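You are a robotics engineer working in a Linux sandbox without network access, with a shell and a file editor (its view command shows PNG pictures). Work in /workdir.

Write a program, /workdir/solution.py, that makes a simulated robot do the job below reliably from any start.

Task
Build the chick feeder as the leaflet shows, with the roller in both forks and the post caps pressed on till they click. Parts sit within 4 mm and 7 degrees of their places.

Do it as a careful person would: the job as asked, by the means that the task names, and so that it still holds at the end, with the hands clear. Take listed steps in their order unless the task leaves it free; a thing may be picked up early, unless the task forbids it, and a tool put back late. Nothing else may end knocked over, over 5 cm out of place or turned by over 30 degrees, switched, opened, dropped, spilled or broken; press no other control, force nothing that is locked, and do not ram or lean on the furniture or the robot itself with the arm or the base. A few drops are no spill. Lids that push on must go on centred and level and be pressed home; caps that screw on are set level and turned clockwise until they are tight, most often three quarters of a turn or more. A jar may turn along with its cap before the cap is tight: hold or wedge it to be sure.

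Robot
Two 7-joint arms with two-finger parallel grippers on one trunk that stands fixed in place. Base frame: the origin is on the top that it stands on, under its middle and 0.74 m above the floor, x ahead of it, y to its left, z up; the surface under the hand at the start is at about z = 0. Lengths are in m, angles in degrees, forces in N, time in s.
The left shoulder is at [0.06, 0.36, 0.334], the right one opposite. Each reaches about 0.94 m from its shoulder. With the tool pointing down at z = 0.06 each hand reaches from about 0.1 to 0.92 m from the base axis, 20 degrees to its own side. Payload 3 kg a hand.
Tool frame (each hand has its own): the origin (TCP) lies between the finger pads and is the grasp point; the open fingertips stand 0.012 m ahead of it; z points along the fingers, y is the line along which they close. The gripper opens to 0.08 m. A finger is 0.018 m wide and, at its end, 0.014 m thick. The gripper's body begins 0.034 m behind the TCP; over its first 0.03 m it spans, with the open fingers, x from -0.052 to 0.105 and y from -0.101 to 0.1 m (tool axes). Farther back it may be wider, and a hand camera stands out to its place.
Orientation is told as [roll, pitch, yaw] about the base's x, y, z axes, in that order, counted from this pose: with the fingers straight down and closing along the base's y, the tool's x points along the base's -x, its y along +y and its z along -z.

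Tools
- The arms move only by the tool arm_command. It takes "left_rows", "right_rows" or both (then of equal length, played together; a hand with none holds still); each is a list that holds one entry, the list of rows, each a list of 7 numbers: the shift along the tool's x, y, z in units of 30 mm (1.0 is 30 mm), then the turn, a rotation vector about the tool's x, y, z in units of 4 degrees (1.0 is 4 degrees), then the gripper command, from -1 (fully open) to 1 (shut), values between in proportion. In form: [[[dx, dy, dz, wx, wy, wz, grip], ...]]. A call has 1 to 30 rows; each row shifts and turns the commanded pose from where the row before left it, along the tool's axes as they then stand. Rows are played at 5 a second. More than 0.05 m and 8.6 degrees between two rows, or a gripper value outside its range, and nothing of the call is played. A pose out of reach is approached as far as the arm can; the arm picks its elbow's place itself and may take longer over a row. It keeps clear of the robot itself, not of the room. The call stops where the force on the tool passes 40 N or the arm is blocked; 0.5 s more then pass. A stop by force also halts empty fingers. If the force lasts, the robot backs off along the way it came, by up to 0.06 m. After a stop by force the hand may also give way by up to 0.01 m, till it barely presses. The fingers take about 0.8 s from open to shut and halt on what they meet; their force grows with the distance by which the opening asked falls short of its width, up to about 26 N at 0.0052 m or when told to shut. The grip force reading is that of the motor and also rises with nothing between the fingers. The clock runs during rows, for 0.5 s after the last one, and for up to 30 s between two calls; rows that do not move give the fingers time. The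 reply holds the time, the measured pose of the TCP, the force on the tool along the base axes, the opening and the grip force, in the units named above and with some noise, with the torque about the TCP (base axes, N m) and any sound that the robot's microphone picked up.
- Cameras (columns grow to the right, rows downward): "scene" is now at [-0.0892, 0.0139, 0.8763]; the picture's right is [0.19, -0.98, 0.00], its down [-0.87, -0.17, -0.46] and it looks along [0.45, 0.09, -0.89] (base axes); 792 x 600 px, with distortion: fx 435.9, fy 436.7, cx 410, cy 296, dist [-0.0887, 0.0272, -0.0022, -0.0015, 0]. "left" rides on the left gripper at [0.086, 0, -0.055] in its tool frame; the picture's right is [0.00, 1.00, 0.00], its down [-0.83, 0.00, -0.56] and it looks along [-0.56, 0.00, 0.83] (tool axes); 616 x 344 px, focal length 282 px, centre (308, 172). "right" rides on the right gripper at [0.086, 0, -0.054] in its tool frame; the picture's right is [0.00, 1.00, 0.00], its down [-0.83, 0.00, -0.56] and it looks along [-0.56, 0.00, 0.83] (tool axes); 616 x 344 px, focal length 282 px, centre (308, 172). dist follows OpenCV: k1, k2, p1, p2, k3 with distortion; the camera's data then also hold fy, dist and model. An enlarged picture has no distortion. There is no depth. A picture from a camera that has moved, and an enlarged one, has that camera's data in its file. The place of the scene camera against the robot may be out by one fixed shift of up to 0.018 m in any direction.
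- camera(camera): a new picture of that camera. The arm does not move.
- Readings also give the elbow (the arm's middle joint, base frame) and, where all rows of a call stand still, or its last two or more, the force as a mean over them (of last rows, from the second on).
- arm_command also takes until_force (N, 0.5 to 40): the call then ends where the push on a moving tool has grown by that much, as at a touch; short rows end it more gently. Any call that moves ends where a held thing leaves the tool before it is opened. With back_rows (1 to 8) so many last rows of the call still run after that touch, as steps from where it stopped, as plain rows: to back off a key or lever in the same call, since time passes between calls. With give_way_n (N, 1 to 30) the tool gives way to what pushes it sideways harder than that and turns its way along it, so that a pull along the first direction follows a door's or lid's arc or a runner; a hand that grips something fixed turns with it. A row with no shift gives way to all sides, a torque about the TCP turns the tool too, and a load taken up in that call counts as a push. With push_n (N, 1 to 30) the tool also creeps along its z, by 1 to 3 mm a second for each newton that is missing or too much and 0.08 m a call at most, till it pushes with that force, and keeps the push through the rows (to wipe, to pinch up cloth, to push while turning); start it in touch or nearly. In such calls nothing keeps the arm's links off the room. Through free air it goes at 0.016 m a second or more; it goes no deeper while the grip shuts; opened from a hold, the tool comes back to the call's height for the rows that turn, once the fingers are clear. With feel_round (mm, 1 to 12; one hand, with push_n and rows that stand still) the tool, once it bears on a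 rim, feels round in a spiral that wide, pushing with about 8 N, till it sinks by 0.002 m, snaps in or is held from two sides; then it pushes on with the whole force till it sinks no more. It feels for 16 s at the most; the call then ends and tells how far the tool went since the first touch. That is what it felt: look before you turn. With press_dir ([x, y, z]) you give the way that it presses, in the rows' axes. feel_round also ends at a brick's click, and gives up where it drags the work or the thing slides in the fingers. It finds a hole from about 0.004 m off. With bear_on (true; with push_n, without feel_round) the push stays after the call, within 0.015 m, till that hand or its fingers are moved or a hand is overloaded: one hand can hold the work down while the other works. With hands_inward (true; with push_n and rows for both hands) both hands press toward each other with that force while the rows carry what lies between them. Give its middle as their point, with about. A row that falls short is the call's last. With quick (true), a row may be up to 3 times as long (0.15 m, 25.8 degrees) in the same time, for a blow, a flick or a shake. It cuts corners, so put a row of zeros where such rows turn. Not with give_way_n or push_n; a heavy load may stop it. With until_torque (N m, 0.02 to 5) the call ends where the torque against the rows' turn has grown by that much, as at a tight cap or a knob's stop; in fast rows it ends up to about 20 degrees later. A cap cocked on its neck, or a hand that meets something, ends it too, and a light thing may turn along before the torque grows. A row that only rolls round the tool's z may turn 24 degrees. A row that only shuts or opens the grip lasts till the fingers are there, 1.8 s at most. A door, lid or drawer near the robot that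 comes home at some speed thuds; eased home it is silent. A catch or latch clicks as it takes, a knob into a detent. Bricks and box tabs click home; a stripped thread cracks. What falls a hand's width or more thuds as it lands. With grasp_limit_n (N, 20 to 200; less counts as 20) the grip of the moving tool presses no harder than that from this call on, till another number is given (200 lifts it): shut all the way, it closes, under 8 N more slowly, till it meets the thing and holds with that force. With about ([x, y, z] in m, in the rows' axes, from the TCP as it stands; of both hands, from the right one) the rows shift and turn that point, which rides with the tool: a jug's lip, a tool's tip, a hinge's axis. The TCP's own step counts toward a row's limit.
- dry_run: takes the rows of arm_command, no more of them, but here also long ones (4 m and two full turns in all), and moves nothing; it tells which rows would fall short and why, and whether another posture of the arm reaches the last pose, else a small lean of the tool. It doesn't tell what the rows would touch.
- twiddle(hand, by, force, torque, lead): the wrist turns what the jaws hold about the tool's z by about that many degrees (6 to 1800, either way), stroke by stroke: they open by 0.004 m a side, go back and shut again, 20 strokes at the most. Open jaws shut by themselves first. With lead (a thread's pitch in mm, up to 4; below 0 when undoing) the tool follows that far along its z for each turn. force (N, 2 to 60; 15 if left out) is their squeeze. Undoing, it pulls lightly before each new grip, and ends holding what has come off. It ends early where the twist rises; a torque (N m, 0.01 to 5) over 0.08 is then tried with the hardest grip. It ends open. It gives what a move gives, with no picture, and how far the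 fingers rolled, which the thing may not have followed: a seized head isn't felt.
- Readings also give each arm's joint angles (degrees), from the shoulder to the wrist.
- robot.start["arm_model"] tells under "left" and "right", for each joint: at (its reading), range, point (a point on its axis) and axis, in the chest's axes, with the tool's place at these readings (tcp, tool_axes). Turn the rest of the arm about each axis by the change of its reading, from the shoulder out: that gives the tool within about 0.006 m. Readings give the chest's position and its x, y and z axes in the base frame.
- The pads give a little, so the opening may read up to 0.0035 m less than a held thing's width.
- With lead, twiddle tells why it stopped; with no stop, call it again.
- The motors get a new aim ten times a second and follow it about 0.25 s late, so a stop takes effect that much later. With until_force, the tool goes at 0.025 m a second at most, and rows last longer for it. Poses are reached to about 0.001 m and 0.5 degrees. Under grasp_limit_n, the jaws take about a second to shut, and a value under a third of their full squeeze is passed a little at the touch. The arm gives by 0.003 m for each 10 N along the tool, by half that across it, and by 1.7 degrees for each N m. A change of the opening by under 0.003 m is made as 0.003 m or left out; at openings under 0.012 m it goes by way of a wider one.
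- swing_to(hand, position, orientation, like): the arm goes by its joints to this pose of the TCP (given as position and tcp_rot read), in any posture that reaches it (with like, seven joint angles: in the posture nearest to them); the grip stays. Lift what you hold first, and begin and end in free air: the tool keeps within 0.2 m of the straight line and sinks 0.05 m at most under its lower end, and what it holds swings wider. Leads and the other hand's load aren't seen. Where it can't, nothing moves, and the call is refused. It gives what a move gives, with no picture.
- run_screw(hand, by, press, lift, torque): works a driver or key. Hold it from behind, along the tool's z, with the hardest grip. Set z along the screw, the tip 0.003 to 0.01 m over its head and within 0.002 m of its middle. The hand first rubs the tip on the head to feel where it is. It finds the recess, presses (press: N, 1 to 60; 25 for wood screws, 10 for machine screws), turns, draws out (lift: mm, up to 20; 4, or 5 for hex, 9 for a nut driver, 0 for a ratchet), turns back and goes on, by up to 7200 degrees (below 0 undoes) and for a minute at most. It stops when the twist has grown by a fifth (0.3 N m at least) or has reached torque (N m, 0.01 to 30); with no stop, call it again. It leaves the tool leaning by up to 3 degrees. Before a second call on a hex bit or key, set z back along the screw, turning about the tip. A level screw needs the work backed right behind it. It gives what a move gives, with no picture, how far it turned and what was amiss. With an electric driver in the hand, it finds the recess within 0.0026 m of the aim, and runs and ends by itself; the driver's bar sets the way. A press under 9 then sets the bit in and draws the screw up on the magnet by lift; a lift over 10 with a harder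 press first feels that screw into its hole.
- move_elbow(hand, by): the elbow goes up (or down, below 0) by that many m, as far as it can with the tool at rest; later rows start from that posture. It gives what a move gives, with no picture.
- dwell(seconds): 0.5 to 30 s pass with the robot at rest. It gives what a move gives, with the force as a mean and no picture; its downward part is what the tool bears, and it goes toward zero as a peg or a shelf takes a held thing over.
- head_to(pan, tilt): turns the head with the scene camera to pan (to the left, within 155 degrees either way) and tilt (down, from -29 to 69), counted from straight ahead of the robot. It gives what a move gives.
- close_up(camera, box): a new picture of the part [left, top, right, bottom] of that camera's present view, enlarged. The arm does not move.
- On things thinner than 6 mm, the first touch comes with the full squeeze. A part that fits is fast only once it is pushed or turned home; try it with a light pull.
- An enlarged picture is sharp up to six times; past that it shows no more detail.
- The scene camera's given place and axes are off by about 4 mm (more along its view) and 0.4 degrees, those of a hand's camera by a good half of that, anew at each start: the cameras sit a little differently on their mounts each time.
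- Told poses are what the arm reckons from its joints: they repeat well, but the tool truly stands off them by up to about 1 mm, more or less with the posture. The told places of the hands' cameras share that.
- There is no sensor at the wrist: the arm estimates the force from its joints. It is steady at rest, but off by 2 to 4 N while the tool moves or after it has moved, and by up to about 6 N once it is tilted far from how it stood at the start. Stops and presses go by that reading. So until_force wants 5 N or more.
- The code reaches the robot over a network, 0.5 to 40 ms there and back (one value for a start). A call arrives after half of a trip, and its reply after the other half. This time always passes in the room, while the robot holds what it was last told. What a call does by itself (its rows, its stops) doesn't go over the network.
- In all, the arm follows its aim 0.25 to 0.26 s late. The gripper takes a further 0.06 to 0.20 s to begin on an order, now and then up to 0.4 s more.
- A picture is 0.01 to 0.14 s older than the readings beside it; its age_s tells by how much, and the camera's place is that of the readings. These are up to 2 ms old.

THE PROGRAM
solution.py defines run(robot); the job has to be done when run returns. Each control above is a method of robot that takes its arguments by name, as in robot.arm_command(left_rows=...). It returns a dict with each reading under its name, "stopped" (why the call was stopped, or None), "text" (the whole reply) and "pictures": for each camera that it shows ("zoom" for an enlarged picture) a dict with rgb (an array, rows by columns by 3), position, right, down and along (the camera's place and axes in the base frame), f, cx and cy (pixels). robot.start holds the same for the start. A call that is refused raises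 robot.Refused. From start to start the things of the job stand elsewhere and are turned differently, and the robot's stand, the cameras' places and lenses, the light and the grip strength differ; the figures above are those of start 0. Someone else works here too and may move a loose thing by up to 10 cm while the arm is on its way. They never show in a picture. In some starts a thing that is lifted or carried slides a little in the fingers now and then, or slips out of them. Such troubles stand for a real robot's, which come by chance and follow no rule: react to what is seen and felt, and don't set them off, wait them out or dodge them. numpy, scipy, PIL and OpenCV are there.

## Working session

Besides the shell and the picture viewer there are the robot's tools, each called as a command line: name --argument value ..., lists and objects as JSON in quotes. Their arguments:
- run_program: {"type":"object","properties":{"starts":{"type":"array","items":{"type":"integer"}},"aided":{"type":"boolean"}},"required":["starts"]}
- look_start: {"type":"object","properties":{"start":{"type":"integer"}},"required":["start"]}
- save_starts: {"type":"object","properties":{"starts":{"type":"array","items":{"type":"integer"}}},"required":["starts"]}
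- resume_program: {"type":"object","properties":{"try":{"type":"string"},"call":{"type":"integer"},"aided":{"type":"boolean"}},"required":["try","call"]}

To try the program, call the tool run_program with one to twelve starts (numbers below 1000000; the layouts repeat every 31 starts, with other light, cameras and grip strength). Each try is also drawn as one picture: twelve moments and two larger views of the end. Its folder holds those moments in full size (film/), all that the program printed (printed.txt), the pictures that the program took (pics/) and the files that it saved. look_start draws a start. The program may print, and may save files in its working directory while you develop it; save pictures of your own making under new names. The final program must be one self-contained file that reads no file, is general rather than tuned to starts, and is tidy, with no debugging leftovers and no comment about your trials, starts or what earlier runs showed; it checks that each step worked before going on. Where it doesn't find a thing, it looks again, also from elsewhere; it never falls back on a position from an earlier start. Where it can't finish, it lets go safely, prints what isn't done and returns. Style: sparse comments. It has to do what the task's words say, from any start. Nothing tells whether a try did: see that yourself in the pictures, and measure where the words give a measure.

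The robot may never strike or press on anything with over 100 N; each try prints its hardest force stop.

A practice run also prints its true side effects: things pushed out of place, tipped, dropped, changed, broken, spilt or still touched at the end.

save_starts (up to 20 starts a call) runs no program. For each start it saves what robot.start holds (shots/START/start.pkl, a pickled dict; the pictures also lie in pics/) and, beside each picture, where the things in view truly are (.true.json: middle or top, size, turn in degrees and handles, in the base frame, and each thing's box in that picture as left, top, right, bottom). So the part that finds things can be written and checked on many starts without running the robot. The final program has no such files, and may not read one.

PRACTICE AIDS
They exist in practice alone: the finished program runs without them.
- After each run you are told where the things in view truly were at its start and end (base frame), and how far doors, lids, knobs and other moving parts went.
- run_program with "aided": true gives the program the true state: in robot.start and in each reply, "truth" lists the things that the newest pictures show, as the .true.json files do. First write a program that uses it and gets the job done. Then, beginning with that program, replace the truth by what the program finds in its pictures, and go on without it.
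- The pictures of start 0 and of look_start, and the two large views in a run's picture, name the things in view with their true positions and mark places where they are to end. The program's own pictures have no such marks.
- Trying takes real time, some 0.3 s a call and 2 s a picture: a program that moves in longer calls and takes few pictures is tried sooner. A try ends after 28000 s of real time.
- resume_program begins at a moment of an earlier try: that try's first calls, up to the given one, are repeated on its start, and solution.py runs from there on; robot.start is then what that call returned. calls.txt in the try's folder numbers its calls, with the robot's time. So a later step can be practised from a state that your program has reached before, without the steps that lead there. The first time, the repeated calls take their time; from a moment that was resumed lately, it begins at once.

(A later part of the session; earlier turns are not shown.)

```bash
cd /workdir && sed -n '/    def swing/,/    def peek/p;/    def grip/,/    def taker/p;/    def carry_to/,/    def build/p;/    def put_away/,$p' src/h_job.py
```

```text
    def swing(self, hand, q, T=None, splits=4):
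        """Swings to the posture q; in halves where the way is long or bowed, or the robot finds none."""
        tools = hand.arm.place(np.linspace(hand.q, q, 9))[0]
        T, path = tools[-1] if T is None else T, tools[:, :3, 3]
        bow = np.linalg.norm(path - np.linspace(path[0], path[-1], 9), axis=1).max()
        sag = min(path[0, 2], path[-1, 2]) - path[:, 2].min()
        if not splits or (bow < 0.15 and sag < 0.035 and np.abs(q - hand.q).max() < 130):
            try:
                return self.rig.swing(hand, T, q)
            except Refusal:
                if apart(hand.T, T)[0] < 0.12 and bow < 0.01 and np.abs(q - hand.q).max() < 40:
                    return self.rig.go(hand, T)
                if not splits:
                    raise
        self.swing(hand, (hand.q + q) / 2, splits=splits - 1)
        self.swing(hand, q, T, splits - 1)

    def travel(self, hand, T, q):
        """Swings to the pose T in the posture q."""
        refused = []
        while len(refused) < 5:
            route = next(self.planner.routes(hand, q, refused), None)
            if route is None:
                break
            try:
                for via in route:
                    self.swing(hand, via, T if via is route[-1] else None)
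                return
            except Refusal:
                refused.append(np.array([hand.q, via]))
        raise Blocked(f"there is no clear way for the {hand.name} arm")

    def park(self, *hands):
        for hand in hands:
            try:
                if apart(hand.T, hand.park[0])[0] > 0.02:
                    self.travel(hand, *hand.park)
            except Blocked:
                for one in (self.rig.other(hand), hand):
                    self.travel(one, *one.park)

    def peek(self, hands, points, distance, headings, slant=34, come_back=False):
    def grip(self, plan):
        """Brings the open jaws round the part, looking as they go, and shuts them."""
        rig, planner, part, hand, grasp = self.rig, self.planner, plan.part, plan.hand, plan.grasp
        part.failed.append((hand, grasp))
        found = planner.approach(hand, part.T @ grasp.T, grasp.opening, *planner.surroundings(rig.other(hand)),
                                 give=2 * MM, lengthwise=part.held)
        if found is None:
            raise Trouble(f"the {part.shape.name} cannot be reached")
        _, hand.way, q = found

        def over(height):
            return raised(part.T @ grasp.T, height, hand.way)

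        def room_at(T):
            return planner.hand_gap(T, grasp.opening, planner.surroundings(rig.other(hand))[0])

        rig.jaws(hand, grasp.opening)
        self.travel(hand, over(HOVER), q)
        hand.way_out, views = hand.aim, []
        self.sight(hand, part, views, 9.0 if part.held else 3.0)
        for side in (-0.06, 0.06) * (grasp.width < 0.01):  # thin parts are seen edge on from straight above
            T = hand.aim @ shift(y=side)
            if room_at(T) > 0.01 and hand.arm.follow(hand.q, T) is not None:
                rig.go(hand, T)
                self.sight(hand, part, views, 2.0)
                rig.go(hand, over(HOVER - 0.02))
                break
        if room_at(over(MM)) < -1.5 * MM:
            raise Moved(f"the {part.shape.name} lies otherwise than it seemed")
        rig.go(hand, over(0.035))
        self.sight(hand, part, views, 1.5)
        rig.trim(hand, over(0.035))
        part.views = []
        if rig.glide(hand, raised(hand.aim, -0.035, hand.way), step=0.004, until_force=7):
            raise Trouble(f"the fingers met something beside the {part.shape.name}")
        self.sight(hand, part, views, 1.0)
        rig.trim(hand, over(0))
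        if apart(hand.T, over(0))[0] > 3 * MM:
            raise Trouble(f"the hand does not get to the {part.shape.name}")
        if grasp not in GRASPS[part.shape]:  # round a fallen part the fingertips go down to what it lies on
            rig.glide(hand, raised(hand.aim, -4 * MM, hand.way), step=0.001, until_force=5)
        rig.jaws(hand, 0)
        shut = next((T for width, T in grasp.outcomes if -3.5 * MM < hand.width - width < 2.5 * MM), None)
        if shut is None:
            raise Trouble(f"the {part.shape.name} was not gripped well: the jaws are {hand.width / MM:.0f} mm apart")
        hand.part, hand.held_width, part.held = part, hand.width, True
        miss = inverse(hand.T) @ part.T @ grasp.T
        hand.hold = shift(y=-miss[1, 3]) @ miss @ inverse(shut)  # the jaws centre the part

    def pick(self, plan):
        rig, part, hand = self.rig, plan.part, plan.hand
        self.park(rig.other(hand))
        self.grip(plan)
        hand.homes = [part.T]
        lift = 0.008 if part.shape in (TROUGH, CAP) else 0.03
        if rig.glide(hand, raised(hand.aim, lift), step=0.006):
            hand.part, part.held = None, False
            raise Trouble(f"the {part.shape.name} does not come up")
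        rig.go(hand, raised(hand.aim, HOVER - lift, hand.way))
        hand.way_out = None

    def hand_over(self, giver, plan):
        meeting = self.planner.meeting(giver, plan.grasp)
        if meeting is None:
            raise Blocked(f"the {plan.part.shape.name} cannot be passed to the other hand")
        self.travel(giver, *meeting[1:])
        plan.part.T, giver.way = giver.T @ giver.hold, -giver.T[:3, 2]
        self.grip(plan)
        plan.hand.homes, plan.hand.way_out = [], None
        self.let_go(giver)
        self.park(giver)

    # ---- putting in

    def taker(self, step):
    def carry_to(self, hand, seats, height):
        """Takes the held part to that height over the first of the seats that it can be brought to."""
        solids, other = self.room.solids(), self.rig.other(hand).body()
        for give, seat in itertools.product((0.0, 3 * MM), seats):
            T = off_table(seat @ inverse(hand.hold), hand.width + 12 * MM)
            found = self.planner.approach(hand, T, hand.width + 12 * MM, solids, other, height, give)
            if found:
                _, hand.way, q = found
                self.travel(hand, raised(T, height, hand.way), q)
                return seat
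        raise Blocked(f"the {hand.part.shape.name} cannot be brought to its place")

    def set_down(self, hand, spots, early=8 * MM):
        """Sets the held part down at one of the spots. It may touch that much earlier than expected."""
        spot = self.carry_to(hand, spots, 0.04)
        above, down = hand.aim, raised(hand.aim, -0.04, hand.way)
        self.rig.glide(hand, raised(down, -4 * MM), step=0.002, until_force=6)
        if hand.T[2, 3] > down[2, 3] + early:
            self.rig.go(hand, above)
            raise Blocked(f"the {hand.part.shape.name} met something on its way down")
        if apart(spot, hand.part.T)[0] > 0.02:
            hand.part.failed = []
        sure, part = hand.part.rest is not None and spot[2, 2] > 0.99, self.let_go(hand)
        part.T[2, 3], part.rest = spot[2, 3], spot[2, 3] if sure else None

    # ---- the steps

    def seats(self, step):
        return [self.seat(step) @ twin for twin in step.shape.twins if twin[2, 2] > 0]

    def fetch(self, part, step, to_come=()):
        """Moves a part that is hard to get at to the open table. Tells whether there was a way."""
        spots = self.planner.free_spots(part, self.seats(step), step.hover, to_come) if part.upright else []
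        plan = self.planner.plan(part, spots, 0.04, fine=False)
        if not plan and part.rest is None:
            plan, spots = self.planner.rescue(part), []
        if plan:
            self.pick(plan)
            self.set_down(plan.hand, [plan.seat] + spots)
            if part.rest is None:
                self.review()
        return bool(plan)

    def look_ahead(self):
        """Moves the roller and the caps aside in good time where the growing feeder would shut them in."""
        for shape in (ROLLER, CAP):
            index = [step.shape for step in self.steps].index(shape)
            step, to_come = self.steps[index], [(s.shape, self.seat(s)) for s in self.steps[:index]]
            for part in self.room.loose(shape):
                if not part.handy and len(part.failed) < 3 and not self.steps[index - 1].part:
                    plan = self.planner.plan_ahead(part, self.seats(step), step.hover, to_come)
                    part.handy = bool(plan and plan.cost < 6) or self.fetch(part, step, to_come)

    def choose(self, step):
        """A plan for the step, if need be after moving a part to where it is easier to take."""
        planner, seats = self.planner, self.seats(step)
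        for _ in range(4):
            loose = sorted(self.room.loose(step.shape), key=lambda part: np.linalg.norm(part.middle - seats[0][:3, 3]))
            for fallen in (True, False):  # a fallen part may be in the way
                parts = [part for part in loose if (part.rest is None) == fallen]
                plans = (planner.plan(part, seats, step.hover) or planner.relay(part, seats, step.hover) for part in parts)
                plans = list(itertools.islice(filter(None, plans), 2))
                if plans:
                    return min(plans, key=lambda plan: plan.cost)
                if any(self.fetch(part, step) for part in parts):
                    break
            else:
                break
        for part in self.room.loose(step.shape):
            self.forget(part)
        raise Trouble(f"no {step.shape.name} was found that can be taken")

    def build(self, step):
    def put_away(self, hand):
        """Puts what the hand holds back where it was, or else on the open table."""
        part = hand.part
        self.park(self.rig.other(hand))
        step = next(s for s in self.steps if s.shape is part.shape and not s.part)
        fit = self.in_fingers(hand, self.watch(hand) + [self.rig.look(hand.name)])
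        if fit.support > 0.55:
            hand.hold = inverse(hand.T) @ fit.T
        try:
            self.set_down(hand, hand.homes)
        except Blocked:
            hanging = self.planner.open_spots(part, grounded(part.shape, POINTING_DOWN @ hand.hold))
            spots = self.planner.free_spots(part, self.seats(step), step.hover) + list(itertools.islice(hanging, 12))
            self.set_down(hand, spots, early=0.035)

    def free(self, hand):
        """Takes the hand out of where it is and empties it."""
        if hand.part and hand.empty():
            hand.part.rest = None
            self.forget(hand.part, carry(hand.T @ hand.hold, hand.part.shape.middle))
            hand.part = None
        if hand.way_out is not None:
            if not hand.part:
                self.rig.jaws(hand, max(hand.width + 12 * MM, OPEN * (1 - hand.grip) / 2))
            self.rig.glide(hand, hand.way_out, step=0.006)
            hand.way_out = None
        if hand.part:
            self.put_away(hand)

    def lay_down(self, hand):
        """Lowers what the hand still holds until it rests on something, and lets go."""
        if hand.part:
            self.rig.glide(hand, raised(hand.aim, -hand.T[2, 3]), step=0.005, until_force=6)
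            self.let_go(hand)

    def by_load(self):
        return sorted(self.rig.hands, key=lambda hand: hand.part is not None)

    def complete(self, step):
        for attempt in range(RESTARTS):
            try:
                if attempt:
                    for hand in self.by_load():
                        self.free(hand)
                    self.review()
                return self.build(step)
            except Trouble:
                if attempt == RESTARTS - 1:
                    raise

    def work(self):
        self.survey()
        for step in self.steps:
            self.complete(step)

    def leave(self):
        """Ends with both hands empty and clear of the work."""
        for action, hand in itertools.product((self.free, self.lay_down, self.park), self.by_load()):
            try:
                action(hand)
            except (Trouble, self.rig.robot.Refused) as trouble:
                print(f"While clearing the hands: {trouble}.")


def run(robot):
    job = Job(robot)
    try:
        job.work()
    except Exception as trouble:  # whatever it was, the hands are emptied and cleared
        print(f"Stopped: {trouble}.")
    job.leave()
    undone = [step.shape.name for step in job.steps if not step.part]
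    print(f"Not done: {', '.join(undone)}." if undone else "The feeder is built.")
```

run_program --starts '[214,215,216,217,218,219,220,221,222,223,224,225]' --aided true

```text
start 214: the program ran to its end; ended at 620 s after 490 calls; force stops 0; side effects: none; picture: runs/062_start214/film.png
truly, at the start (base frame, m): feed trough middle [0.148, 0.171, 0.02], turned -152.0 degrees; wire hoop middle [0.415, -0.149, 0.052], turned -90.0 degrees; wire hoop middle [0.415, -0.193, 0.052], turned -90.0 degrees; wire hoop middle [0.415, -0.237, 0.052], turned -90.0 degrees; wire hoop middle [0.415, -0.281, 0.052], turned -90.0 degrees; wire hoop middle [0.415, -0.325, 0.052], turned -90.0 degrees; trough divider middle [0.28, -0.15, 0.033], turned -90.0 degrees; forked post middle [0.375, 0.48, 0.076], turned -90.0 degrees; trough divider middle [0.28, -0.2, 0.033], turned -90.0 degrees; forked post middle [0.375, 0.405, 0.076], turned -90.0 degrees; guard roller middle [0.34, 0.335, 0.017], turned 0.0 degrees; post cap middle [0.275, -0.273, 0.009], turned 1.0 degrees; post cap middle [0.165, -0.258, 0.009], turned 98.0 degrees; feeder base middle [0.385, 0.09, 0.019], turned -90.0 degrees; leaflet middle [0.638, 0.005, 0.133], turned -98.0 degrees
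truly, at the end (base frame, m): feed trough middle [0.384, 0.089, 0.051], turned 90.0 degrees; wire hoop middle [0.385, 0.041, 0.064], turned -90.0 degrees; wire hoop middle [0.385, -0.007, 0.064], turned -90.0 degrees; wire hoop middle [0.384, 0.089, 0.064], turned -90.0 degrees; wire hoop middle [0.385, 0.137, 0.064], turned -90.0 degrees; wire hoop middle [0.384, 0.185, 0.064], turned -90.0 degrees; trough divider middle [0.384, 0.064, 0.063], turned -90.0 degrees; forked post middle [0.385, -0.053, 0.087], turned 90.0 degrees; trough divider middle [0.384, 0.112, 0.063], turned -90.0 degrees; forked post middle [0.384, 0.233, 0.087], turned -90.0 degrees; guard roller middle [0.385, 0.09, 0.136], turned -90.0 degrees; post cap middle [0.385, -0.053, 0.16], turned 0.0 degrees; post cap middle [0.384, 0.233, 0.16], turned 91.0 degrees
The feeder is built.

start 215: the program ran to its end; ended at 593 s after 471 calls; force stops 0; side effects: none; picture: runs/062_start215/film.png
truly, at the start (base frame, m): feed trough middle [0.17, 0.158, 0.02], turned -147.0 degrees; wire hoop middle [0.415, -0.149, 0.052], turned -90.0 degrees; wire hoop middle [0.415, -0.193, 0.052], turned -90.0 degrees; wire hoop middle [0.415, -0.237, 0.052], turned -90.0 degrees; wire hoop middle [0.415, -0.281, 0.052], turned -90.0 degrees; wire hoop middle [0.415, -0.325, 0.052], turned -90.0 degrees; trough divider middle [0.28, -0.15, 0.033], turned -90.0 degrees; forked post middle [0.375, 0.48, 0.076], turned -90.0 degrees; trough divider middle [0.28, -0.2, 0.033], turned -90.0 degrees; forked post middle [0.375, 0.405, 0.076], turned -90.0 degrees; guard roller middle [0.287, 0.465, 0.013], turned -95.0 degrees; post cap middle [0.264, -0.277, 0.009], turned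 -87.0 degrees; post cap middle [0.276, -0.433, 0.009], turned 47.0 degrees; leaflet middle [0.659, 0.016, 0.133], turned -87.0 degrees; feeder base middle [0.385, 0.09, 0.019], turned -90.0 degrees
truly, at the end (base frame, m): feed trough middle [0.385, 0.091, 0.051], turned -90.0 degrees; wire hoop middle [0.386, -0.007, 0.064], turned -90.0 degrees; wire hoop middle [0.385, 0.042, 0.064], turned -90.0 degrees; wire hoop middle [0.385, 0.089, 0.064], turned -90.0 degrees; wire hoop middle [0.386, 0.139, 0.064], turned -90.0 degrees; wire hoop middle [0.385, 0.186, 0.064], turned -90.0 degrees; trough divider middle [0.385, 0.066, 0.063], turned -90.0 degrees; forked post middle [0.385, -0.053, 0.087], turned 90.0 degrees; trough divider middle [0.385, 0.114, 0.063], turned -90.0 degrees; forked post middle [0.385, 0.233, 0.087], turned -89.0 degrees; guard roller middle [0.385, 0.089, 0.136], turned 90.0 degrees; post cap middle [0.385, -0.053, 0.16], turned -90.0 degrees; post cap middle [0.385, 0.233, 0.16], turned 0.0 degrees
The feeder is built.

start 216: the program ran to its end; ended at 718 s after 555 calls; force stops 0; side effects: none; picture: runs/062_start216/film.png
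truly, at the start (base frame, m): feed trough middle [0.158, -0.103, 0.02], turned 74.0 degrees; wire hoop middle [0.415, -0.349, 0.052], turned -90.0 degrees; wire hoop middle [0.415, -0.393, 0.052], turned -90.0 degrees; wire hoop middle [0.415, -0.437, 0.052], turned -90.0 degrees; wire hoop middle [0.415, -0.481, 0.052], turned -90.0 degrees; wire hoop middle [0.415, -0.525, 0.052], turned -90.0 degrees; trough divider middle [0.28, -0.35, 0.033], turned -90.0 degrees; forked post middle [0.375, 0.28, 0.076], turned -90.0 degrees; trough divider middle [0.28, -0.4, 0.033], turned -90.0 degrees; forked post middle [0.375, 0.205, 0.076], turned -90.0 degrees; guard roller middle [0.297, 0.27, 0.013], turned -94.0 degrees; post cap middle [0.229, -0.263, 0.009], turned 12.0 degrees; leaflet middle [0.588, -0.188, 0.133], turned -90.0 degrees; feeder base middle [0.385, -0.11, 0.019], turned -90.0 degrees
truly, at the end (base frame, m): feed trough middle [0.385, -0.11, 0.051], turned 90.0 degrees; wire hoop middle [0.386, -0.206, 0.064], turned -90.0 degrees; wire hoop middle [0.386, -0.014, 0.064], turned -90.0 degrees; wire hoop middle [0.386, -0.157, 0.064], turned -90.0 degrees; wire hoop middle [0.386, -0.111, 0.064], turned -90.0 degrees; wire hoop middle [0.386, -0.061, 0.064], turned -90.0 degrees; trough divider middle [0.385, -0.134, 0.063], turned -90.0 degrees; forked post middle [0.386, 0.033, 0.087], turned -90.0 degrees; trough divider middle [0.386, -0.087, 0.063], turned -90.0 degrees; forked post middle [0.386, -0.253, 0.087], turned -90.0 degrees; guard roller middle [0.387, -0.111, 0.136], turned -90.0 degrees; post cap middle [0.386, 0.033, 0.16], turned -1.0 degrees; post cap middle [0.386, -0.253, 0.16], turned 0.0 degrees
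The feeder is built.

start 217: the program ran to its end; ended at 582 s after 474 calls; force stops 0; side effects: none; picture: runs/062_start217/film.png
truly, at the start (base frame, m): feed trough middle [0.217, 0.078, 0.02], turned 73.0 degrees; wire hoop middle [0.415, -0.15, 0.052], turned -90.0 degrees; wire hoop middle [0.415, -0.194, 0.052], turned -90.0 degrees; wire hoop middle [0.415, -0.238, 0.052], turned -90.0 degrees; wire hoop middle [0.415, -0.282, 0.052], turned -90.0 degrees; wire hoop middle [0.415, -0.326, 0.052], turned -90.0 degrees; trough divider middle [0.28, -0.15, 0.033], turned -90.0 degrees; forked post middle [0.375, 0.48, 0.076], turned -90.0 degrees; trough divider middle [0.28, -0.2, 0.033], turned -90.0 degrees; forked post middle [0.375, 0.405, 0.076], turned -90.0 degrees; guard roller middle [0.34, 0.335, 0.017], turned 0.0 degrees; post cap middle [0.511, -0.026, 0.009], turned -123.0 degrees; post cap middle [0.275, -0.345, 0.009], turned -86.0 degrees; leaflet middle [0.667, 0.109, 0.133], turned -85.0 degrees; feeder base middle [0.385, 0.09, 0.019], turned -90.0 degrees
truly, at the end (base frame, m): feed trough middle [0.384, 0.091, 0.051], turned 90.0 degrees; wire hoop middle [0.385, -0.007, 0.064], turned -90.0 degrees; wire hoop middle [0.384, 0.042, 0.064], turned -90.0 degrees; wire hoop middle [0.385, 0.09, 0.064], turned -90.0 degrees; wire hoop middle [0.385, 0.138, 0.064], turned -90.0 degrees; wire hoop middle [0.385, 0.186, 0.064], turned -90.0 degrees; trough divider middle [0.385, 0.066, 0.063], turned -90.0 degrees; forked post middle [0.385, -0.054, 0.087], turned 90.0 degrees; trough divider middle [0.384, 0.115, 0.063], turned -90.0 degrees; forked post middle [0.385, 0.233, 0.087], turned -90.0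 degrees; guard roller middle [0.385, 0.09, 0.136], turned -90.0 degrees; post cap middle [0.385, 0.234, 0.16], turned -89.0 degrees; post cap middle [0.385, -0.054, 0.16], turned -90.0 degrees
The feeder is built.

start 218: the program ran to its end; ended at 556 s after 456 calls; force stops 0; side effects: none; picture: runs/062_start218/film.png
truly, at the start (base frame, m): feed trough middle [0.185, 0.154, 0.02], turned -118.0 degrees; wire hoop middle [0.415, -0.149, 0.052], turned -90.0 degrees; wire hoop middle [0.415, -0.193, 0.052], turned -90.0 degrees; wire hoop middle [0.415, -0.237, 0.052], turned -90.0 degrees; wire hoop middle [0.415, -0.281, 0.052], turned -90.0 degrees; wire hoop middle [0.415, -0.325, 0.052], turned -90.0 degrees; trough divider middle [0.28, -0.15, 0.033], turned -90.0 degrees; forked post middle [0.375, 0.48, 0.076], turned -90.0 degrees; trough divider middle [0.28, -0.2, 0.033], turned -90.0 degrees; forked post middle [0.375, 0.405, 0.076], turned -90.0 degrees; guard roller middle [0.34, 0.335, 0.017], turned 0.0 degrees; post cap middle [0.521, -0.1, 0.009], turned 137.0 degrees; post cap middle [0.182, -0.265, 0.009], turned -135.0 degrees; leaflet middle [0.671, 0.098, 0.133], turned -90.0 degrees; feeder base middle [0.385, 0.09, 0.019], turned -90.0 degrees
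truly, at the end (base frame, m): feed trough middle [0.385, 0.091, 0.051], turned -90.0 degrees; wire hoop middle [0.386, -0.006, 0.064], turned -90.0 degrees; wire hoop middle [0.385, 0.042, 0.064], turned -90.0 degrees; wire hoop middle [0.385, 0.092, 0.064], turned -90.0 degrees; wire hoop middle [0.386, 0.138, 0.064], turned -90.0 degrees; wire hoop middle [0.385, 0.186, 0.064], turned -90.0 degrees; trough divider middle [0.385, 0.066, 0.063], turned -90.0 degrees; forked post middle [0.385, -0.053, 0.087], turned 90.0 degrees; trough divider middle [0.385, 0.114, 0.063], turned -90.0 degrees; forked post middle [0.385, 0.234, 0.087], turned -90.0 degrees; guard roller middle [0.385, 0.093, 0.136], turned -90.0 degrees; post cap middle [0.385, -0.053, 0.16], turned -179.0 degrees; post cap middle [0.385, 0.234, 0.16], turned -179.0 degrees
The feeder is built.

start 219: the program ran to its end; ended at 602 s after 487 calls; force stops 0; side effects: none; picture: runs/062_start219/film.png
truly, at the start (base frame, m): feed trough middle [0.205, 0.041, 0.02], turned -70.0 degrees; wire hoop middle [0.415, -0.25, 0.052], turned -90.0 degrees; wire hoop middle [0.415, -0.294, 0.052], turned -90.0 degrees; wire hoop middle [0.415, -0.338, 0.052], turned -90.0 degrees; wire hoop middle [0.415, -0.382, 0.052], turned -90.0 degrees; wire hoop middle [0.415, -0.426, 0.052], turned -90.0 degrees; trough divider middle [0.28, -0.25, 0.033], turned -90.0 degrees; forked post middle [0.375, 0.38, 0.076], turned -90.0 degrees; trough divider middle [0.28, -0.3, 0.033], turned -90.0 degrees; forked post middle [0.375, 0.305, 0.076], turned -90.0 degrees; guard roller middle [0.285, 0.372, 0.013], turned 90.0 degrees; post cap middle [0.524, -0.202, 0.009], turned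 -119.0 degrees; post cap middle [0.224, -0.161, 0.009], turned -144.0 degrees; leaflet middle [0.639, 0.067, 0.133], turned -96.0 degrees; feeder base middle [0.385, -0.01, 0.019], turned -90.0 degrees
truly, at the end (base frame, m): feed trough middle [0.384, -0.01, 0.051], turned -90.0 degrees; wire hoop middle [0.385, -0.107, 0.064], turned -90.0 degrees; wire hoop middle [0.385, -0.058, 0.064], turned -91.0 degrees; wire hoop middle [0.385, -0.01, 0.064], turned -90.0 degrees; wire hoop middle [0.384, 0.086, 0.064], turned -90.0 degrees; wire hoop middle [0.385, 0.038, 0.064], turned -90.0 degrees; trough divider middle [0.385, -0.034, 0.063], turned -90.0 degrees; forked post middle [0.385, 0.133, 0.087], turned -90.0 degrees; trough divider middle [0.385, 0.014, 0.063], turned -90.0 degrees; forked post middle [0.385, -0.153, 0.087], turned -90.0 degrees; guard roller middle [0.386, -0.009, 0.136], turned 90.0 degrees; post cap middle [0.385, 0.133, 0.16], turned -90.0 degrees; post cap middle [0.385, -0.153, 0.16], turned -90.0 degrees
The feeder is built.

start 220: the program ran to its end; ended at 594 s after 483 calls; force stops 0; side effects: none; picture: runs/062_start220/film.png
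truly, at the start (base frame, m): feed trough middle [0.117, -0.047, 0.02], turned -100.0 degrees; wire hoop middle [0.365, -0.299, 0.052], turned -90.0 degrees; wire hoop middle [0.365, -0.343, 0.052], turned -90.0 degrees; wire hoop middle [0.365, -0.387, 0.052], turned -90.0 degrees; wire hoop middle [0.365, -0.431, 0.052], turned -90.0 degrees; wire hoop middle [0.365, -0.475, 0.052], turned -90.0 degrees; trough divider middle [0.23, -0.3, 0.033], turned -90.0 degrees; forked post middle [0.325, 0.33, 0.076], turned -90.0 degrees; trough divider middle [0.23, -0.35, 0.033], turned -90.0 degrees; forked post middle [0.325, 0.255, 0.076], turned -90.0 degrees; guard roller middle [0.2, 0.185, 0.017], turned -174.0 degrees; post cap middle [0.032, -0.153, 0.009], turned 172.0 degrees; post cap middle [0.474, -0.249, 0.009], turned 128.0 degrees; leaflet middle [0.615, -0.127, 0.133], turned -90.0 degrees; feeder base middle [0.335, -0.06, 0.019], turned -90.0 degrees
truly, at the end (base frame, m): feed trough middle [0.336, -0.06, 0.051], turned -90.0 degrees; wire hoop middle [0.335, -0.156, 0.064], turned -90.0 degrees; wire hoop middle [0.335, -0.108, 0.064], turned -90.0 degrees; wire hoop middle [0.335, -0.011, 0.064], turned -90.0 degrees; wire hoop middle [0.335, -0.06, 0.064], turned 90.0 degrees; wire hoop middle [0.335, 0.036, 0.064], turned -90.0 degrees; trough divider middle [0.336, -0.084, 0.063], turned -90.0 degrees; forked post middle [0.335, 0.083, 0.087], turned -90.0 degrees; trough divider middle [0.336, -0.036, 0.063], turned -90.0 degrees; forked post middle [0.335, -0.203, 0.087], turned -90.0 degrees; guard roller middle [0.335, -0.058, 0.136], turned 90.0 degrees; post cap middle [0.335, 0.083, 0.16], turned 0.0 degrees; post cap middle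 [0.335, -0.202, 0.16], turned 89.0 degrees
The feeder is built.

start 221: the program ran to its end; ended at 658 s after 502 calls; force stops 0; side effects: none; picture: runs/062_start221/film.png
truly, at the start (base frame, m): feed trough middle [0.121, -0.02, 0.02], turned 75.0 degrees; wire hoop middle [0.415, -0.249, 0.052], turned -90.0 degrees; wire hoop middle [0.415, -0.293, 0.052], turned -90.0 degrees; wire hoop middle [0.415, -0.337, 0.052], turned -90.0 degrees; wire hoop middle [0.415, -0.381, 0.052], turned -90.0 degrees; wire hoop middle [0.415, -0.425, 0.052], turned -90.0 degrees; trough divider middle [0.28, -0.25, 0.033], turned -90.0 degrees; forked post middle [0.375, 0.38, 0.076], turned -90.0 degrees; trough divider middle [0.28, -0.3, 0.033], turned -90.0 degrees; forked post middle [0.375, 0.305, 0.076], turned -90.0 degrees; guard roller middle [0.34, 0.235, 0.017], turned 0.0 degrees; post cap middle [0.485, -0.083, 0.009], turned 107.0 degrees; leaflet middle [0.633, -0.034, 0.133], turned -90.0 degrees; feeder base middle [0.385, -0.01, 0.019], turned -90.0 degrees
truly, at the end (base frame, m): feed trough middle [0.386, -0.01, 0.051], turned 90.0 degrees; wire hoop middle [0.385, -0.106, 0.064], turned -90.0 degrees; wire hoop middle [0.386, -0.058, 0.064], turned -90.0 degrees; wire hoop middle [0.385, -0.008, 0.064], turned -90.0 degrees; wire hoop middle [0.385, 0.086, 0.064], turned -90.0 degrees; wire hoop middle [0.385, 0.036, 0.064], turned -90.0 degrees; trough divider middle [0.386, -0.034, 0.063], turned -90.0 degrees; forked post middle [0.385, 0.133, 0.087], turned -90.0 degrees; trough divider middle [0.386, 0.014, 0.063], turned -90.0 degrees; forked post middle [0.385, -0.153, 0.087], turned -90.0 degrees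; guard roller middle [0.386, -0.009, 0.136], turned -90.0 degrees; post cap middle [0.385, -0.153, 0.16], turned 90.0 degrees; post cap middle [0.385, 0.133, 0.16], turned 90.0 degrees
The feeder is built.

start 222: the program ran to its end; ended at 642 s after 507 calls; force stops 0; side effects: none; picture: runs/062_start222/film.png
truly, at the start (base frame, m): feed trough middle [0.136, 0.05, 0.02], turned -66.0 degrees; wire hoop middle [0.365, -0.249, 0.052], turned -90.0 degrees; wire hoop middle [0.365, -0.293, 0.052], turned -90.0 degrees; wire hoop middle [0.365, -0.337, 0.052], turned -90.0 degrees; wire hoop middle [0.365, -0.381, 0.052], turned -90.0 degrees; wire hoop middle [0.365, -0.425, 0.052], turned -90.0 degrees; trough divider middle [0.23, -0.25, 0.033], turned -90.0 degrees; forked post middle [0.325, 0.38, 0.076], turned -90.0 degrees; trough divider middle [0.23, -0.3, 0.033], turned -90.0 degrees; forked post middle [0.325, 0.305, 0.076], turned -90.0 degrees; guard roller middle [0.29, 0.235, 0.017], turned 0.0 degrees; post cap middle [0.198, -0.386, 0.009], turned -67.0 degrees; post cap middle [0.173, -0.188, 0.009], turned -108.0 degrees; leaflet middle [0.555, -0.045, 0.133], turned -83.0 degrees; feeder base middle [0.335, -0.01, 0.019], turned -90.0 degrees
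truly, at the end (base frame, m): feed trough middle [0.335, -0.009, 0.051], turned -90.0 degrees; wire hoop middle [0.336, -0.106, 0.064], turned -90.0 degrees; wire hoop middle [0.335, -0.057, 0.064], turned -90.0 degrees; wire hoop middle [0.335, -0.01, 0.064], turned -90.0 degrees; wire hoop middle [0.335, 0.087, 0.064], turned -90.0 degrees; wire hoop middle [0.336, 0.038, 0.064], turned -90.0 degrees; trough divider middle [0.336, -0.033, 0.063], turned -90.0 degrees; forked post middle [0.335, 0.133, 0.087], turned -90.0 degrees; trough divider middle [0.336, 0.014, 0.063], turned -90.0 degrees; forked post middle [0.335, -0.153, 0.087], turned -90.0 degrees; guard roller middle [0.335, -0.01, 0.136], turned -90.0 degrees; post cap middle [0.335, 0.133, 0.16], turned -90.0 degrees; post cap middle [0.335, -0.153, 0.16], turned -90.0 degrees
The feeder is built.

start 223: the program ran to its end; ended at 1696 s after 1042 calls; force stops 1, the hardest at 40 N; side effects: none; picture: runs/062_start223/film.png
truly, at the start (base frame, m): feed trough middle [0.165, -0.14, 0.02], turned -104.0 degrees; wire hoop middle [0.415, -0.449, 0.052], turned -90.0 degrees; wire hoop middle [0.415, -0.493, 0.052], turned -90.0 degrees; wire hoop middle [0.415, -0.537, 0.052], turned -90.0 degrees; wire hoop middle [0.415, -0.581, 0.052], turned -90.0 degrees; wire hoop middle [0.415, -0.625, 0.052], turned -90.0 degrees; trough divider middle [0.28, -0.45, 0.033], turned -90.0 degrees; forked post middle [0.375, 0.18, 0.076], turned -90.0 degrees; trough divider middle [0.28, -0.5, 0.033], turned -90.0 degrees; forked post middle [0.375, 0.105, 0.076], turned -90.0 degrees; guard roller middle [0.34, 0.035, 0.017], turned 0.0 degrees; post cap middle [0.225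, -0.343, 0.009], turned -175.0 degrees; leaflet middle [0.638, -0.244, 0.133], turned -82.0 degrees; feeder base middle [0.385, -0.21, 0.019], turned -90.0 degrees
truly, at the end (base frame, m): feed trough middle [0.387, -0.208, 0.051], turned -90.0 degrees; wire hoop middle [0.385, -0.113, 0.064], turned 90.0 degrees; wire hoop middle [0.386, -0.305, 0.064], turned -90.0 degrees; wire hoop middle [0.386, -0.257, 0.064], turned -90.0 degrees; wire hoop middle [0.386, -0.207, 0.064], turned -90.0 degrees; wire hoop middle [0.386, -0.161, 0.064], turned -90.0 degrees; trough divider middle [0.387, -0.184, 0.063], turned -90.0 degrees; forked post middle [0.386, -0.352, 0.087], turned 90.0 degrees; trough divider middle [0.387, -0.232, 0.063], turned -90.0 degrees; forked post middle [0.386, -0.066, 0.087], turned -90.0 degrees; guard roller middle [0.387, -0.206, 0.136], turned -90.0 degrees; post cap middle [0.426, -0.352, 0.047], turned -41.0 degrees; post cap middle [0.386, -0.352, 0.16], turned -90.0 degrees
Stopped: no cap was found that can be taken.
Not done: cap.

start 224: the program ran to its end; ended at 599 s after 475 calls; force stops 0; side effects: none; picture: runs/062_start224/film.png
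truly, at the start (base frame, m): feed trough middle [0.178, 0.058, 0.02], turned 122.0 degrees; wire hoop middle [0.415, -0.1, 0.052], turned -90.0 degrees; wire hoop middle [0.415, -0.144, 0.052], turned -90.0 degrees; wire hoop middle [0.415, -0.188, 0.052], turned -90.0 degrees; wire hoop middle [0.415, -0.232, 0.052], turned -90.0 degrees; wire hoop middle [0.415, -0.276, 0.052], turned -90.0 degrees; trough divider middle [0.28, -0.1, 0.033], turned -90.0 degrees; forked post middle [0.375, 0.53, 0.076], turned -90.0 degrees; trough divider middle [0.28, -0.15, 0.033], turned -90.0 degrees; forked post middle [0.375, 0.455, 0.076], turned -90.0 degrees; guard roller middle [0.34, 0.385, 0.017], turned 0.0 degrees; post cap middle [0.37, -0.315, 0.009], turned 107.0 degrees; post cap middle [0.198, -0.213, 0.009], turned 4.0 degrees; leaflet middle [0.596, 0.062, 0.133], turned -86.0 degrees; feeder base middle [0.385, 0.14, 0.019], turned -90.0 degrees
truly, at the end (base frame, m): feed trough middle [0.386, 0.14, 0.051], turned 90.0 degrees; wire hoop middle [0.386, 0.044, 0.064], turned -90.0 degrees; wire hoop middle [0.386, 0.092, 0.064], turned -90.0 degrees; wire hoop middle [0.385, 0.138, 0.064], turned -90.0 degrees; wire hoop middle [0.386, 0.189, 0.064], turned -90.0 degrees; wire hoop middle [0.386, 0.236, 0.064], turned -90.0 degrees; trough divider middle [0.386, 0.116, 0.063], turned -90.0 degrees; forked post middle [0.386, -0.003, 0.087], turned 90.0 degrees; trough divider middle [0.386, 0.164, 0.063], turned -90.0 degrees; forked post middle [0.386, 0.283, 0.087], turned -90.0 degrees; guard roller middle [0.386, 0.138, 0.136], turned -90.0 degrees; post cap middle [0.386, -0.003, 0.16], turned 90.0 degrees; post cap middle [0.386, 0.282,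 0.16], turned 0.0 degrees
The feeder is built.

start 225: the program ran to its end; ended at 616 s after 491 calls; force stops 0; side effects: none; picture: runs/062_start225/film.png
truly, at the start (base frame, m): feed trough middle [0.187, 0.125, 0.02], turned -119.0 degrees; wire hoop middle [0.415, -0.15, 0.052], turned -90.0 degrees; wire hoop middle [0.415, -0.194, 0.052], turned -90.0 degrees; wire hoop middle [0.415, -0.238, 0.052], turned -90.0 degrees; wire hoop middle [0.415, -0.282, 0.052], turned -90.0 degrees; wire hoop middle [0.415, -0.326, 0.052], turned -90.0 degrees; trough divider middle [0.28, -0.15, 0.033], turned -90.0 degrees; forked post middle [0.375, 0.48, 0.076], turned -90.0 degrees; trough divider middle [0.28, -0.2, 0.033], turned -90.0 degrees; forked post middle [0.375, 0.405, 0.076], turned -90.0 degrees; guard roller middle [0.525, 0.197, 0.013], turned -82.0 degrees; post cap middle [0.62, -0.265, 0.009], turned 53.0 degrees; post cap middle [0.263, -0.417, 0.009], turned 110.0 degrees; leaflet middle [0.676, 0.087, 0.133], turned -90.0 degrees; feeder base middle [0.385, 0.09, 0.019], turned -90.0 degrees
truly, at the end (base frame, m): feed trough middle [0.384, 0.091, 0.051], turned -90.0 degrees; wire hoop middle [0.385, -0.007, 0.064], turned -90.0 degrees; wire hoop middle [0.385, 0.042, 0.064], turned -90.0 degrees; wire hoop middle [0.385, 0.09, 0.064], turned -90.0 degrees; wire hoop middle [0.386, 0.138, 0.064], turned -90.0 degrees; wire hoop middle [0.386, 0.186, 0.064], turned -90.0 degrees; trough divider middle [0.384, 0.066, 0.063], turned -90.0 degrees; forked post middle [0.385, -0.053, 0.087], turned 90.0 degrees; trough divider middle [0.384, 0.115, 0.063], turned -90.0 degrees; forked post middle [0.385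, 0.232, 0.087], turned -90.0 degrees; guard roller middle [0.385, 0.088, 0.136], turned -90.0 degrees; post cap middle [0.385, -0.053, 0.16], turned 90.0 degrees; post cap middle [0.385, 0.231, 0.16], turned 90.0 degrees
The feeder is built.
```

```bash
cd /workdir && L=runs/062_start223/log.txt; grep -n "FETCH\|fetched\|!!" $L | cut -c1-130 | head -40; n=$(grep -n "BUILT roller" $L | cut -d: -f1); sed -n "$n,\$p" $L | grep -v "sight\|tumbled" | cut -c1-185 | head -60
```

```text
2:FETCH cap [224.9 -342.6 0.0][0.0 0.0 95.1]
6:  !! Refusal the left hand fell short by 24 mm
8:FETCH cap [224.4 -342.5 -0.3][0.0 -0.0 95.1]
14:  !! Trouble the cap was not gripped well: the jaws are 41 mm apart
16:FETCH cap [224.4 -342.7 -0.8][-0.0 -0.0 95.0]
24:  !! Dropped the cap slipped out of the fingers
31:FETCH cap [90.8 -561.9 0.0][0.0 0.0 123.5]
39:  !! Refusal the right arm cannot swing there: it found no way there; nothing moved
42:  fetched True [590.1 -599.9 0.0][-0.2 0.0 -146.7]
245:  !! Trouble the post cannot be made out in the fingers
325:  !! Trouble the post cannot be made out in the fingers
339:  !! Blocked the post met something on its way down
397:  !! Moved the post has been moved
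484:FETCH cap [381.5 -344.4 55.6][180.0 -1.7 13.9]
486:  fetched False [381.5 -344.4 55.6][180.0 -1.7 13.9]
492:  !! Moved the cap has been moved
498:FETCH cap [381.5 -344.4 55.6][180.0 -1.7 13.9]
500:  fetched False [381.5 -344.4 55.6][180.0 -1.7 13.9]
547:FETCH cap [381.5 -344.4 55.6][180.0 -1.7 13.9]
549:  fetched False [381.5 -344.4 55.6][180.0 -1.7 13.9]
550:  !! Trouble no cap was found that can be taken
565:FETCH cap [426.5 -352.0 55.5][179.9 0.1 49.1]
567:  fetched False [426.5 -352.0 55.5][179.9 0.1 49.1]
568:  !! Trouble no cap was found that can be taken
591:FETCH cap [426.2 -352.0 55.3][-179.7 0.9 49.1]
593:  fetched False [426.2 -352.0 55.3][-179.7 0.9 49.1]
594:  !! Trouble no cap was found that can be taken
615:FETCH cap [425.9 -352.1 54.9][-179.1 1.7 47.4]
617:  fetched False [425.9 -352.1 54.9][-179.1 1.7 47.4]
618:  !! Trouble no cap was found that can be taken
639:FETCH cap [426.0 -352.2 55.0][-179.8 1.2 48.5]
641:  fetched False [426.0 -352.2 55.0][-179.8 1.2 48.5]
642:  !! Trouble no cap was found that can be taken
663:FETCH cap [425.9 -352.2 55.3][179.8 0.5 48.2]
665:  fetched False [425.9 -352.2 55.3][179.8 0.5 48.2]
666:  !! Trouble no cap was found that can be taken
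686:FETCH cap [426.2 -352.2 55.0][-179.5 0.9 48.6]
688:  fetched False [426.2 -352.2 55.0][-179.5 0.9 48.6]
689:  !! Trouble no cap was found that can be taken
709:FETCH cap [426.1 -352.0 55.1][-179.7 1.1 48.1]
  BUILT roller 0.83 [0.54 -0.00 0.27][0.01 -0.00 0.02] err[0.1 -1.7 -0.1] tilt 0
  relay None cpu 1.0
FETCH cap [381.5 -344.4 55.6][180.0 -1.7 13.9]
  rescue None None cpu 3.2
  fetched False [381.5 -344.4 55.6][180.0 -1.7 13.9]
#740 t=1090 PICK cap right cost 1.4 tool [0.0 0.0 16.9][0.0 15.0 180.0] part [590.1 -599.9 0.0][-0.2 0.0 -146.7]
  #741 t=1096 arm_c r {} [387.9 -207.3 206.0] F [-2.6, -0.3, -1.1] w 0.0521  ['stops so far: 1, the hardest at 40 N']
  #742 t=1098 swing r {} [388.1 -207.4 266.6] F [-0.2, 0.9, 0.0] w 0.0521  ['stops so far: 1, the hardest at 40 N']
  #743 t=1100 swing r {} [590.3 -600.1 162.0] F [-0.7, 0.8, 1.1] w 0.0521  ['stops so far: 1, the hardest at 40 N']
  #744 t=1101 swing r {} [590.1 -600.1 102.4] F [-2.6, 1.9, 1.7] w 0.0521  ['stops so far: 1, the hardest at 40 N']
  !! Moved the cap has been moved
  #746 t=1102 arm_c r {} [590.0 -600.0 102.3] F [-2.7, 1.8, 1.6] w 0.064  ['stops so far: 1, the hardest at 40 N']
  #747 t=1103 arm_c r {} [590.0 -600.0 102.3] F [-2.7, 2.0, 1.5] w 0.064  ['stops so far: 1, the hardest at 40 N']
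  #748 t=1105 swing r {} [449.7 -360.5 600.0] F [-1.7, -0.3, -0.5] w 0.064  ['stops so far: 1, the hardest at 40 N']
  REVIEWED t=1105 pic 250 [('cap', '[382 -344 56]'), ('cap', '[584 -592 0]')] missing []
  relay None cpu 1.3
FETCH cap [381.5 -344.4 55.6][180.0 -1.7 13.9]
  rescue None None cpu 3.3
  fetched False [381.5 -344.4 55.6][180.0 -1.7 13.9]
#755 t=1105 PICK cap right cost 1.5 tool [0.0 0.0 16.9][0.0 -15.0 0.0] part [583.7 -591.5 0.0][0.0 0.0 121.5]
  #756 t=1114 arm_c r {} [450.0 -360.2 599.9] F [-1.5, 0.5, -0.1] w 0.0521  ['stops so far: 1, the hardest at 40 N']
  #757 t=1116 swing r {} [596.7 -466.2 376.3] F [-1.8, 0.2, -0.2] w 0.0521  ['stops so far: 1, the hardest at 40 N']
  #758 t=1119 swing r {} [584.2 -591.6 101.8] F [-0.3, 0.2, 1.7] w 0.0521  ['stops so far: 1, the hardest at 40 N']
  #760 t=1120 arm_c r {} [584.7 -591.2 51.6] F [-2.2, -1.0, 1.0] w 0.0521  ['stops so far: 1, the hardest at 40 N']
  #762 t=1121 arm_c r {} [584.5 -591.3 51.7] F [-2.2, -1.1, 1.0] w 0.0521  ['stops so far: 1, the hardest at 40 N']
  #763 t=1123 arm_c r {'until_force': 7} [584.9 -591.7 15.9] F [-2.3, -0.2, -0.7] w 0.0521  ['stops so far: 1, the hardest at 40 N']
  #765 t=1124 arm_c r {} [584.7 -590.2 17.7] F [-2.5, -0.8, 0.3] w 0.0521  ['stops so far: 1, the hardest at 40 N']
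  #766 t=1125 arm_c r {} [584.7 -591.4 16.5] F [-2.1, -1.2, 0.4] w 0.0521  ['stops so far: 1, the hardest at 40 N']
  #767 t=1126 arm_c r {} [584.7 -591.5 16.6] F [-2.1, -1.3, 0.3] w 0.0521  ['stops so far: 1, the hardest at 40 N']
  #768 t=1127 arm_c r {} [584.7 -591.5 16.4] F [-1.9, -1.5, 0.6] w 0.033  ['stops so far: 1, the hardest at 40 N']
  #769 t=1128 arm_c r {} [585.0 -591.4 23.9] F [-2.2, 0.2, 0.2] w 0.033  ['stops so far: 1, the hardest at 40 N']
  #770 t=1130 arm_c r {} [584.3 -591.9 101.0] F [-2.3, 0.1, -0.6] w 0.033  ['stops so far: 1, the hardest at 40 N']
  held [33.0] hold vs nominal [-0.46 -0.04 -0.16][0.19 0.16 0.17]
  #771 t=1131 swing r {} [584.6 -591.9 161.4] F [-1.6, -0.1, -0.2] w 0.033  ['stops so far: 1, the hardest at 40 N']
  #772 t=1133 swing r {} [386.3 -352.1 221.2] F [-0.6, -0.4, 0.2] w 0.033  ['stops so far: 1, the hardest at 40 N']
  measure pic 253 sup [0.83 0.78] [81 81 81] dhold [0.44 0.01 0.27][0.05 -0.10 0.03] vs seat [0.26 -0.12 54.50][0.05 -0.03 0.42] dbase [-0.33 -0.19 0.00] err[0.3 -0.1 -0.2] tilt 0
  #775 t=1136 arm_c r {'until_force': 8} [386.3 -352.2 178.7] F [-1.5, -0.4, 0.0] w 0.033  ['stops so far: 1, the hardest at 40 N']
  measure pic 255 sup [0.84 0.70] [77 77 77] dhold [0.23 -0.03 -0.10][0.03 -0.07 -0.08] vs seat [-0.11 -0.21 11.59][-0.09 -0.25 -0.31] dbase [0.28 0.19 0.04] err[0.5 -0.2 0.2] tilt 0
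  #778 t=1137 arm_c r {} [386.2 -352.3 177.8] F [-1.6, 0.1, -0.4] w 0.033  ['stops so far: 1, the hardest at 40 N']
  #779 t=1138 arm_c r {} [386.3 -352.4 177.8] F [-1.4, 0.0, 0.4] w 0.033  ['stops so far: 1, the hardest at 40 N']
  #780 t=1138 arm_c r {} [386.2 -352.4 177.7] F [-1.3, 0.0, 0.2] w 0.033  ['stops so far: 1, the hardest at 40 N']
  #781 t=1140 arm_c r {'until_force': 6} [386.6 -352.2 175.2] F [-0.8, 0.5, 0.4] w 0.033 stopped in row 6 (right hand): the force on the tool changed by as much as was asked; the comman
  lower ->8.1 (entry 8) True
  #782 t=1141 arm_c r {} [386.7 -352.2 179.0] F [-1.7, 1.1, 0.7] w 0.033  ['stops so far: 1, the hardest at 40 N']
  #783 t=1142 arm_c r {} [380.1 -346.7 182.4] F [-1.8, 0.4, 0.6] w 0.033  ['stops so far: 1, the hardest at 40 N']
  #784 t=1143 arm_c r {} [381.8 -346.9 182.4] F [-0.6, 0.1, 0.2] w 0.033  ['stops so far: 1, the hardest at 40 N']
  #785 t=1144 arm_c r {} [381.6 -346.9 182.3] F [-0.6, -0.4, -0.3] w 0.033  ['stops so far: 1, the hardest at 40 N']
  #786 t=1145 arm_c r {'until_force': 8} [380.7 -346.7 175.5] F [-1.0, 0.7, 1.4] w 0.033  ['stops so far: 1, the hardest at 40 N']
  #787 t=1146 arm_c r {'until_force': 8} [384.6 -350.6 175.5] F [-0.7, 1.3, 0.8] w 0.033  ['stops so far: 1, the hardest at 40 N']
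  #788 t=1147 arm_c r {'until_force': 8} [386.8 -352.5 173.0] F [-1.0, 0.2, 0.3] w 0.033  ['stops so far: 1, the hardest at 40 N']
  #789 t=1149 arm_c r {'until_force': 8} [388.1 -354.4 171.2] F [-1.6, 0.4, 0.9] w 0.033  ['stops so far: 1, the hardest at 40 N']
  #790 t=1150 arm_c r {'until_force': 8} [386.0 -352.5 171.3] F [-1.9, 0.5, 1.1] w 0.033  ['stops so far: 1, the hardest at 40 N']
  enter 0 True -3.8
  #791 t=1152 arm_c r {'until_force': 10} [386.2 -352.3 168.6] F [-2.3, -0.6, 3.6] w 0.033 stopped in row 6 (right hand): the force on the tool changed by as much as was asked; the comm
  lower ->1.5 (entry 8) True
  #792 t=1154 arm_c r {'until_force': 24} [386.8 -352.2 167.6] F [-2.0, 0.5, 3.6] w 0.033 stopped in row 12 (right hand): the force on the tool changed by as much as was asked; the comm
  let go, spring 0.0
  #793 t=1156 arm_c r {} [385.8 -351.9 167.4] F [-1.2, 0.5, 0.8] w 0.035  ['stops so far: 1, the hardest at 40 N']
  #794 t=1157 arm_c r {} [385.8 -351.9 167.3] F [-1.2, 0.4, 0.8] w 0.0469  ['stops so far: 1, the hardest at 40 N']
  #795 t=1158 arm_c r {} [385.7 -351.9 227.1] F [-0.4, 0.0, 0.0] w 0.0469  ['stops so far: 1, the hardest at 40 N']
```

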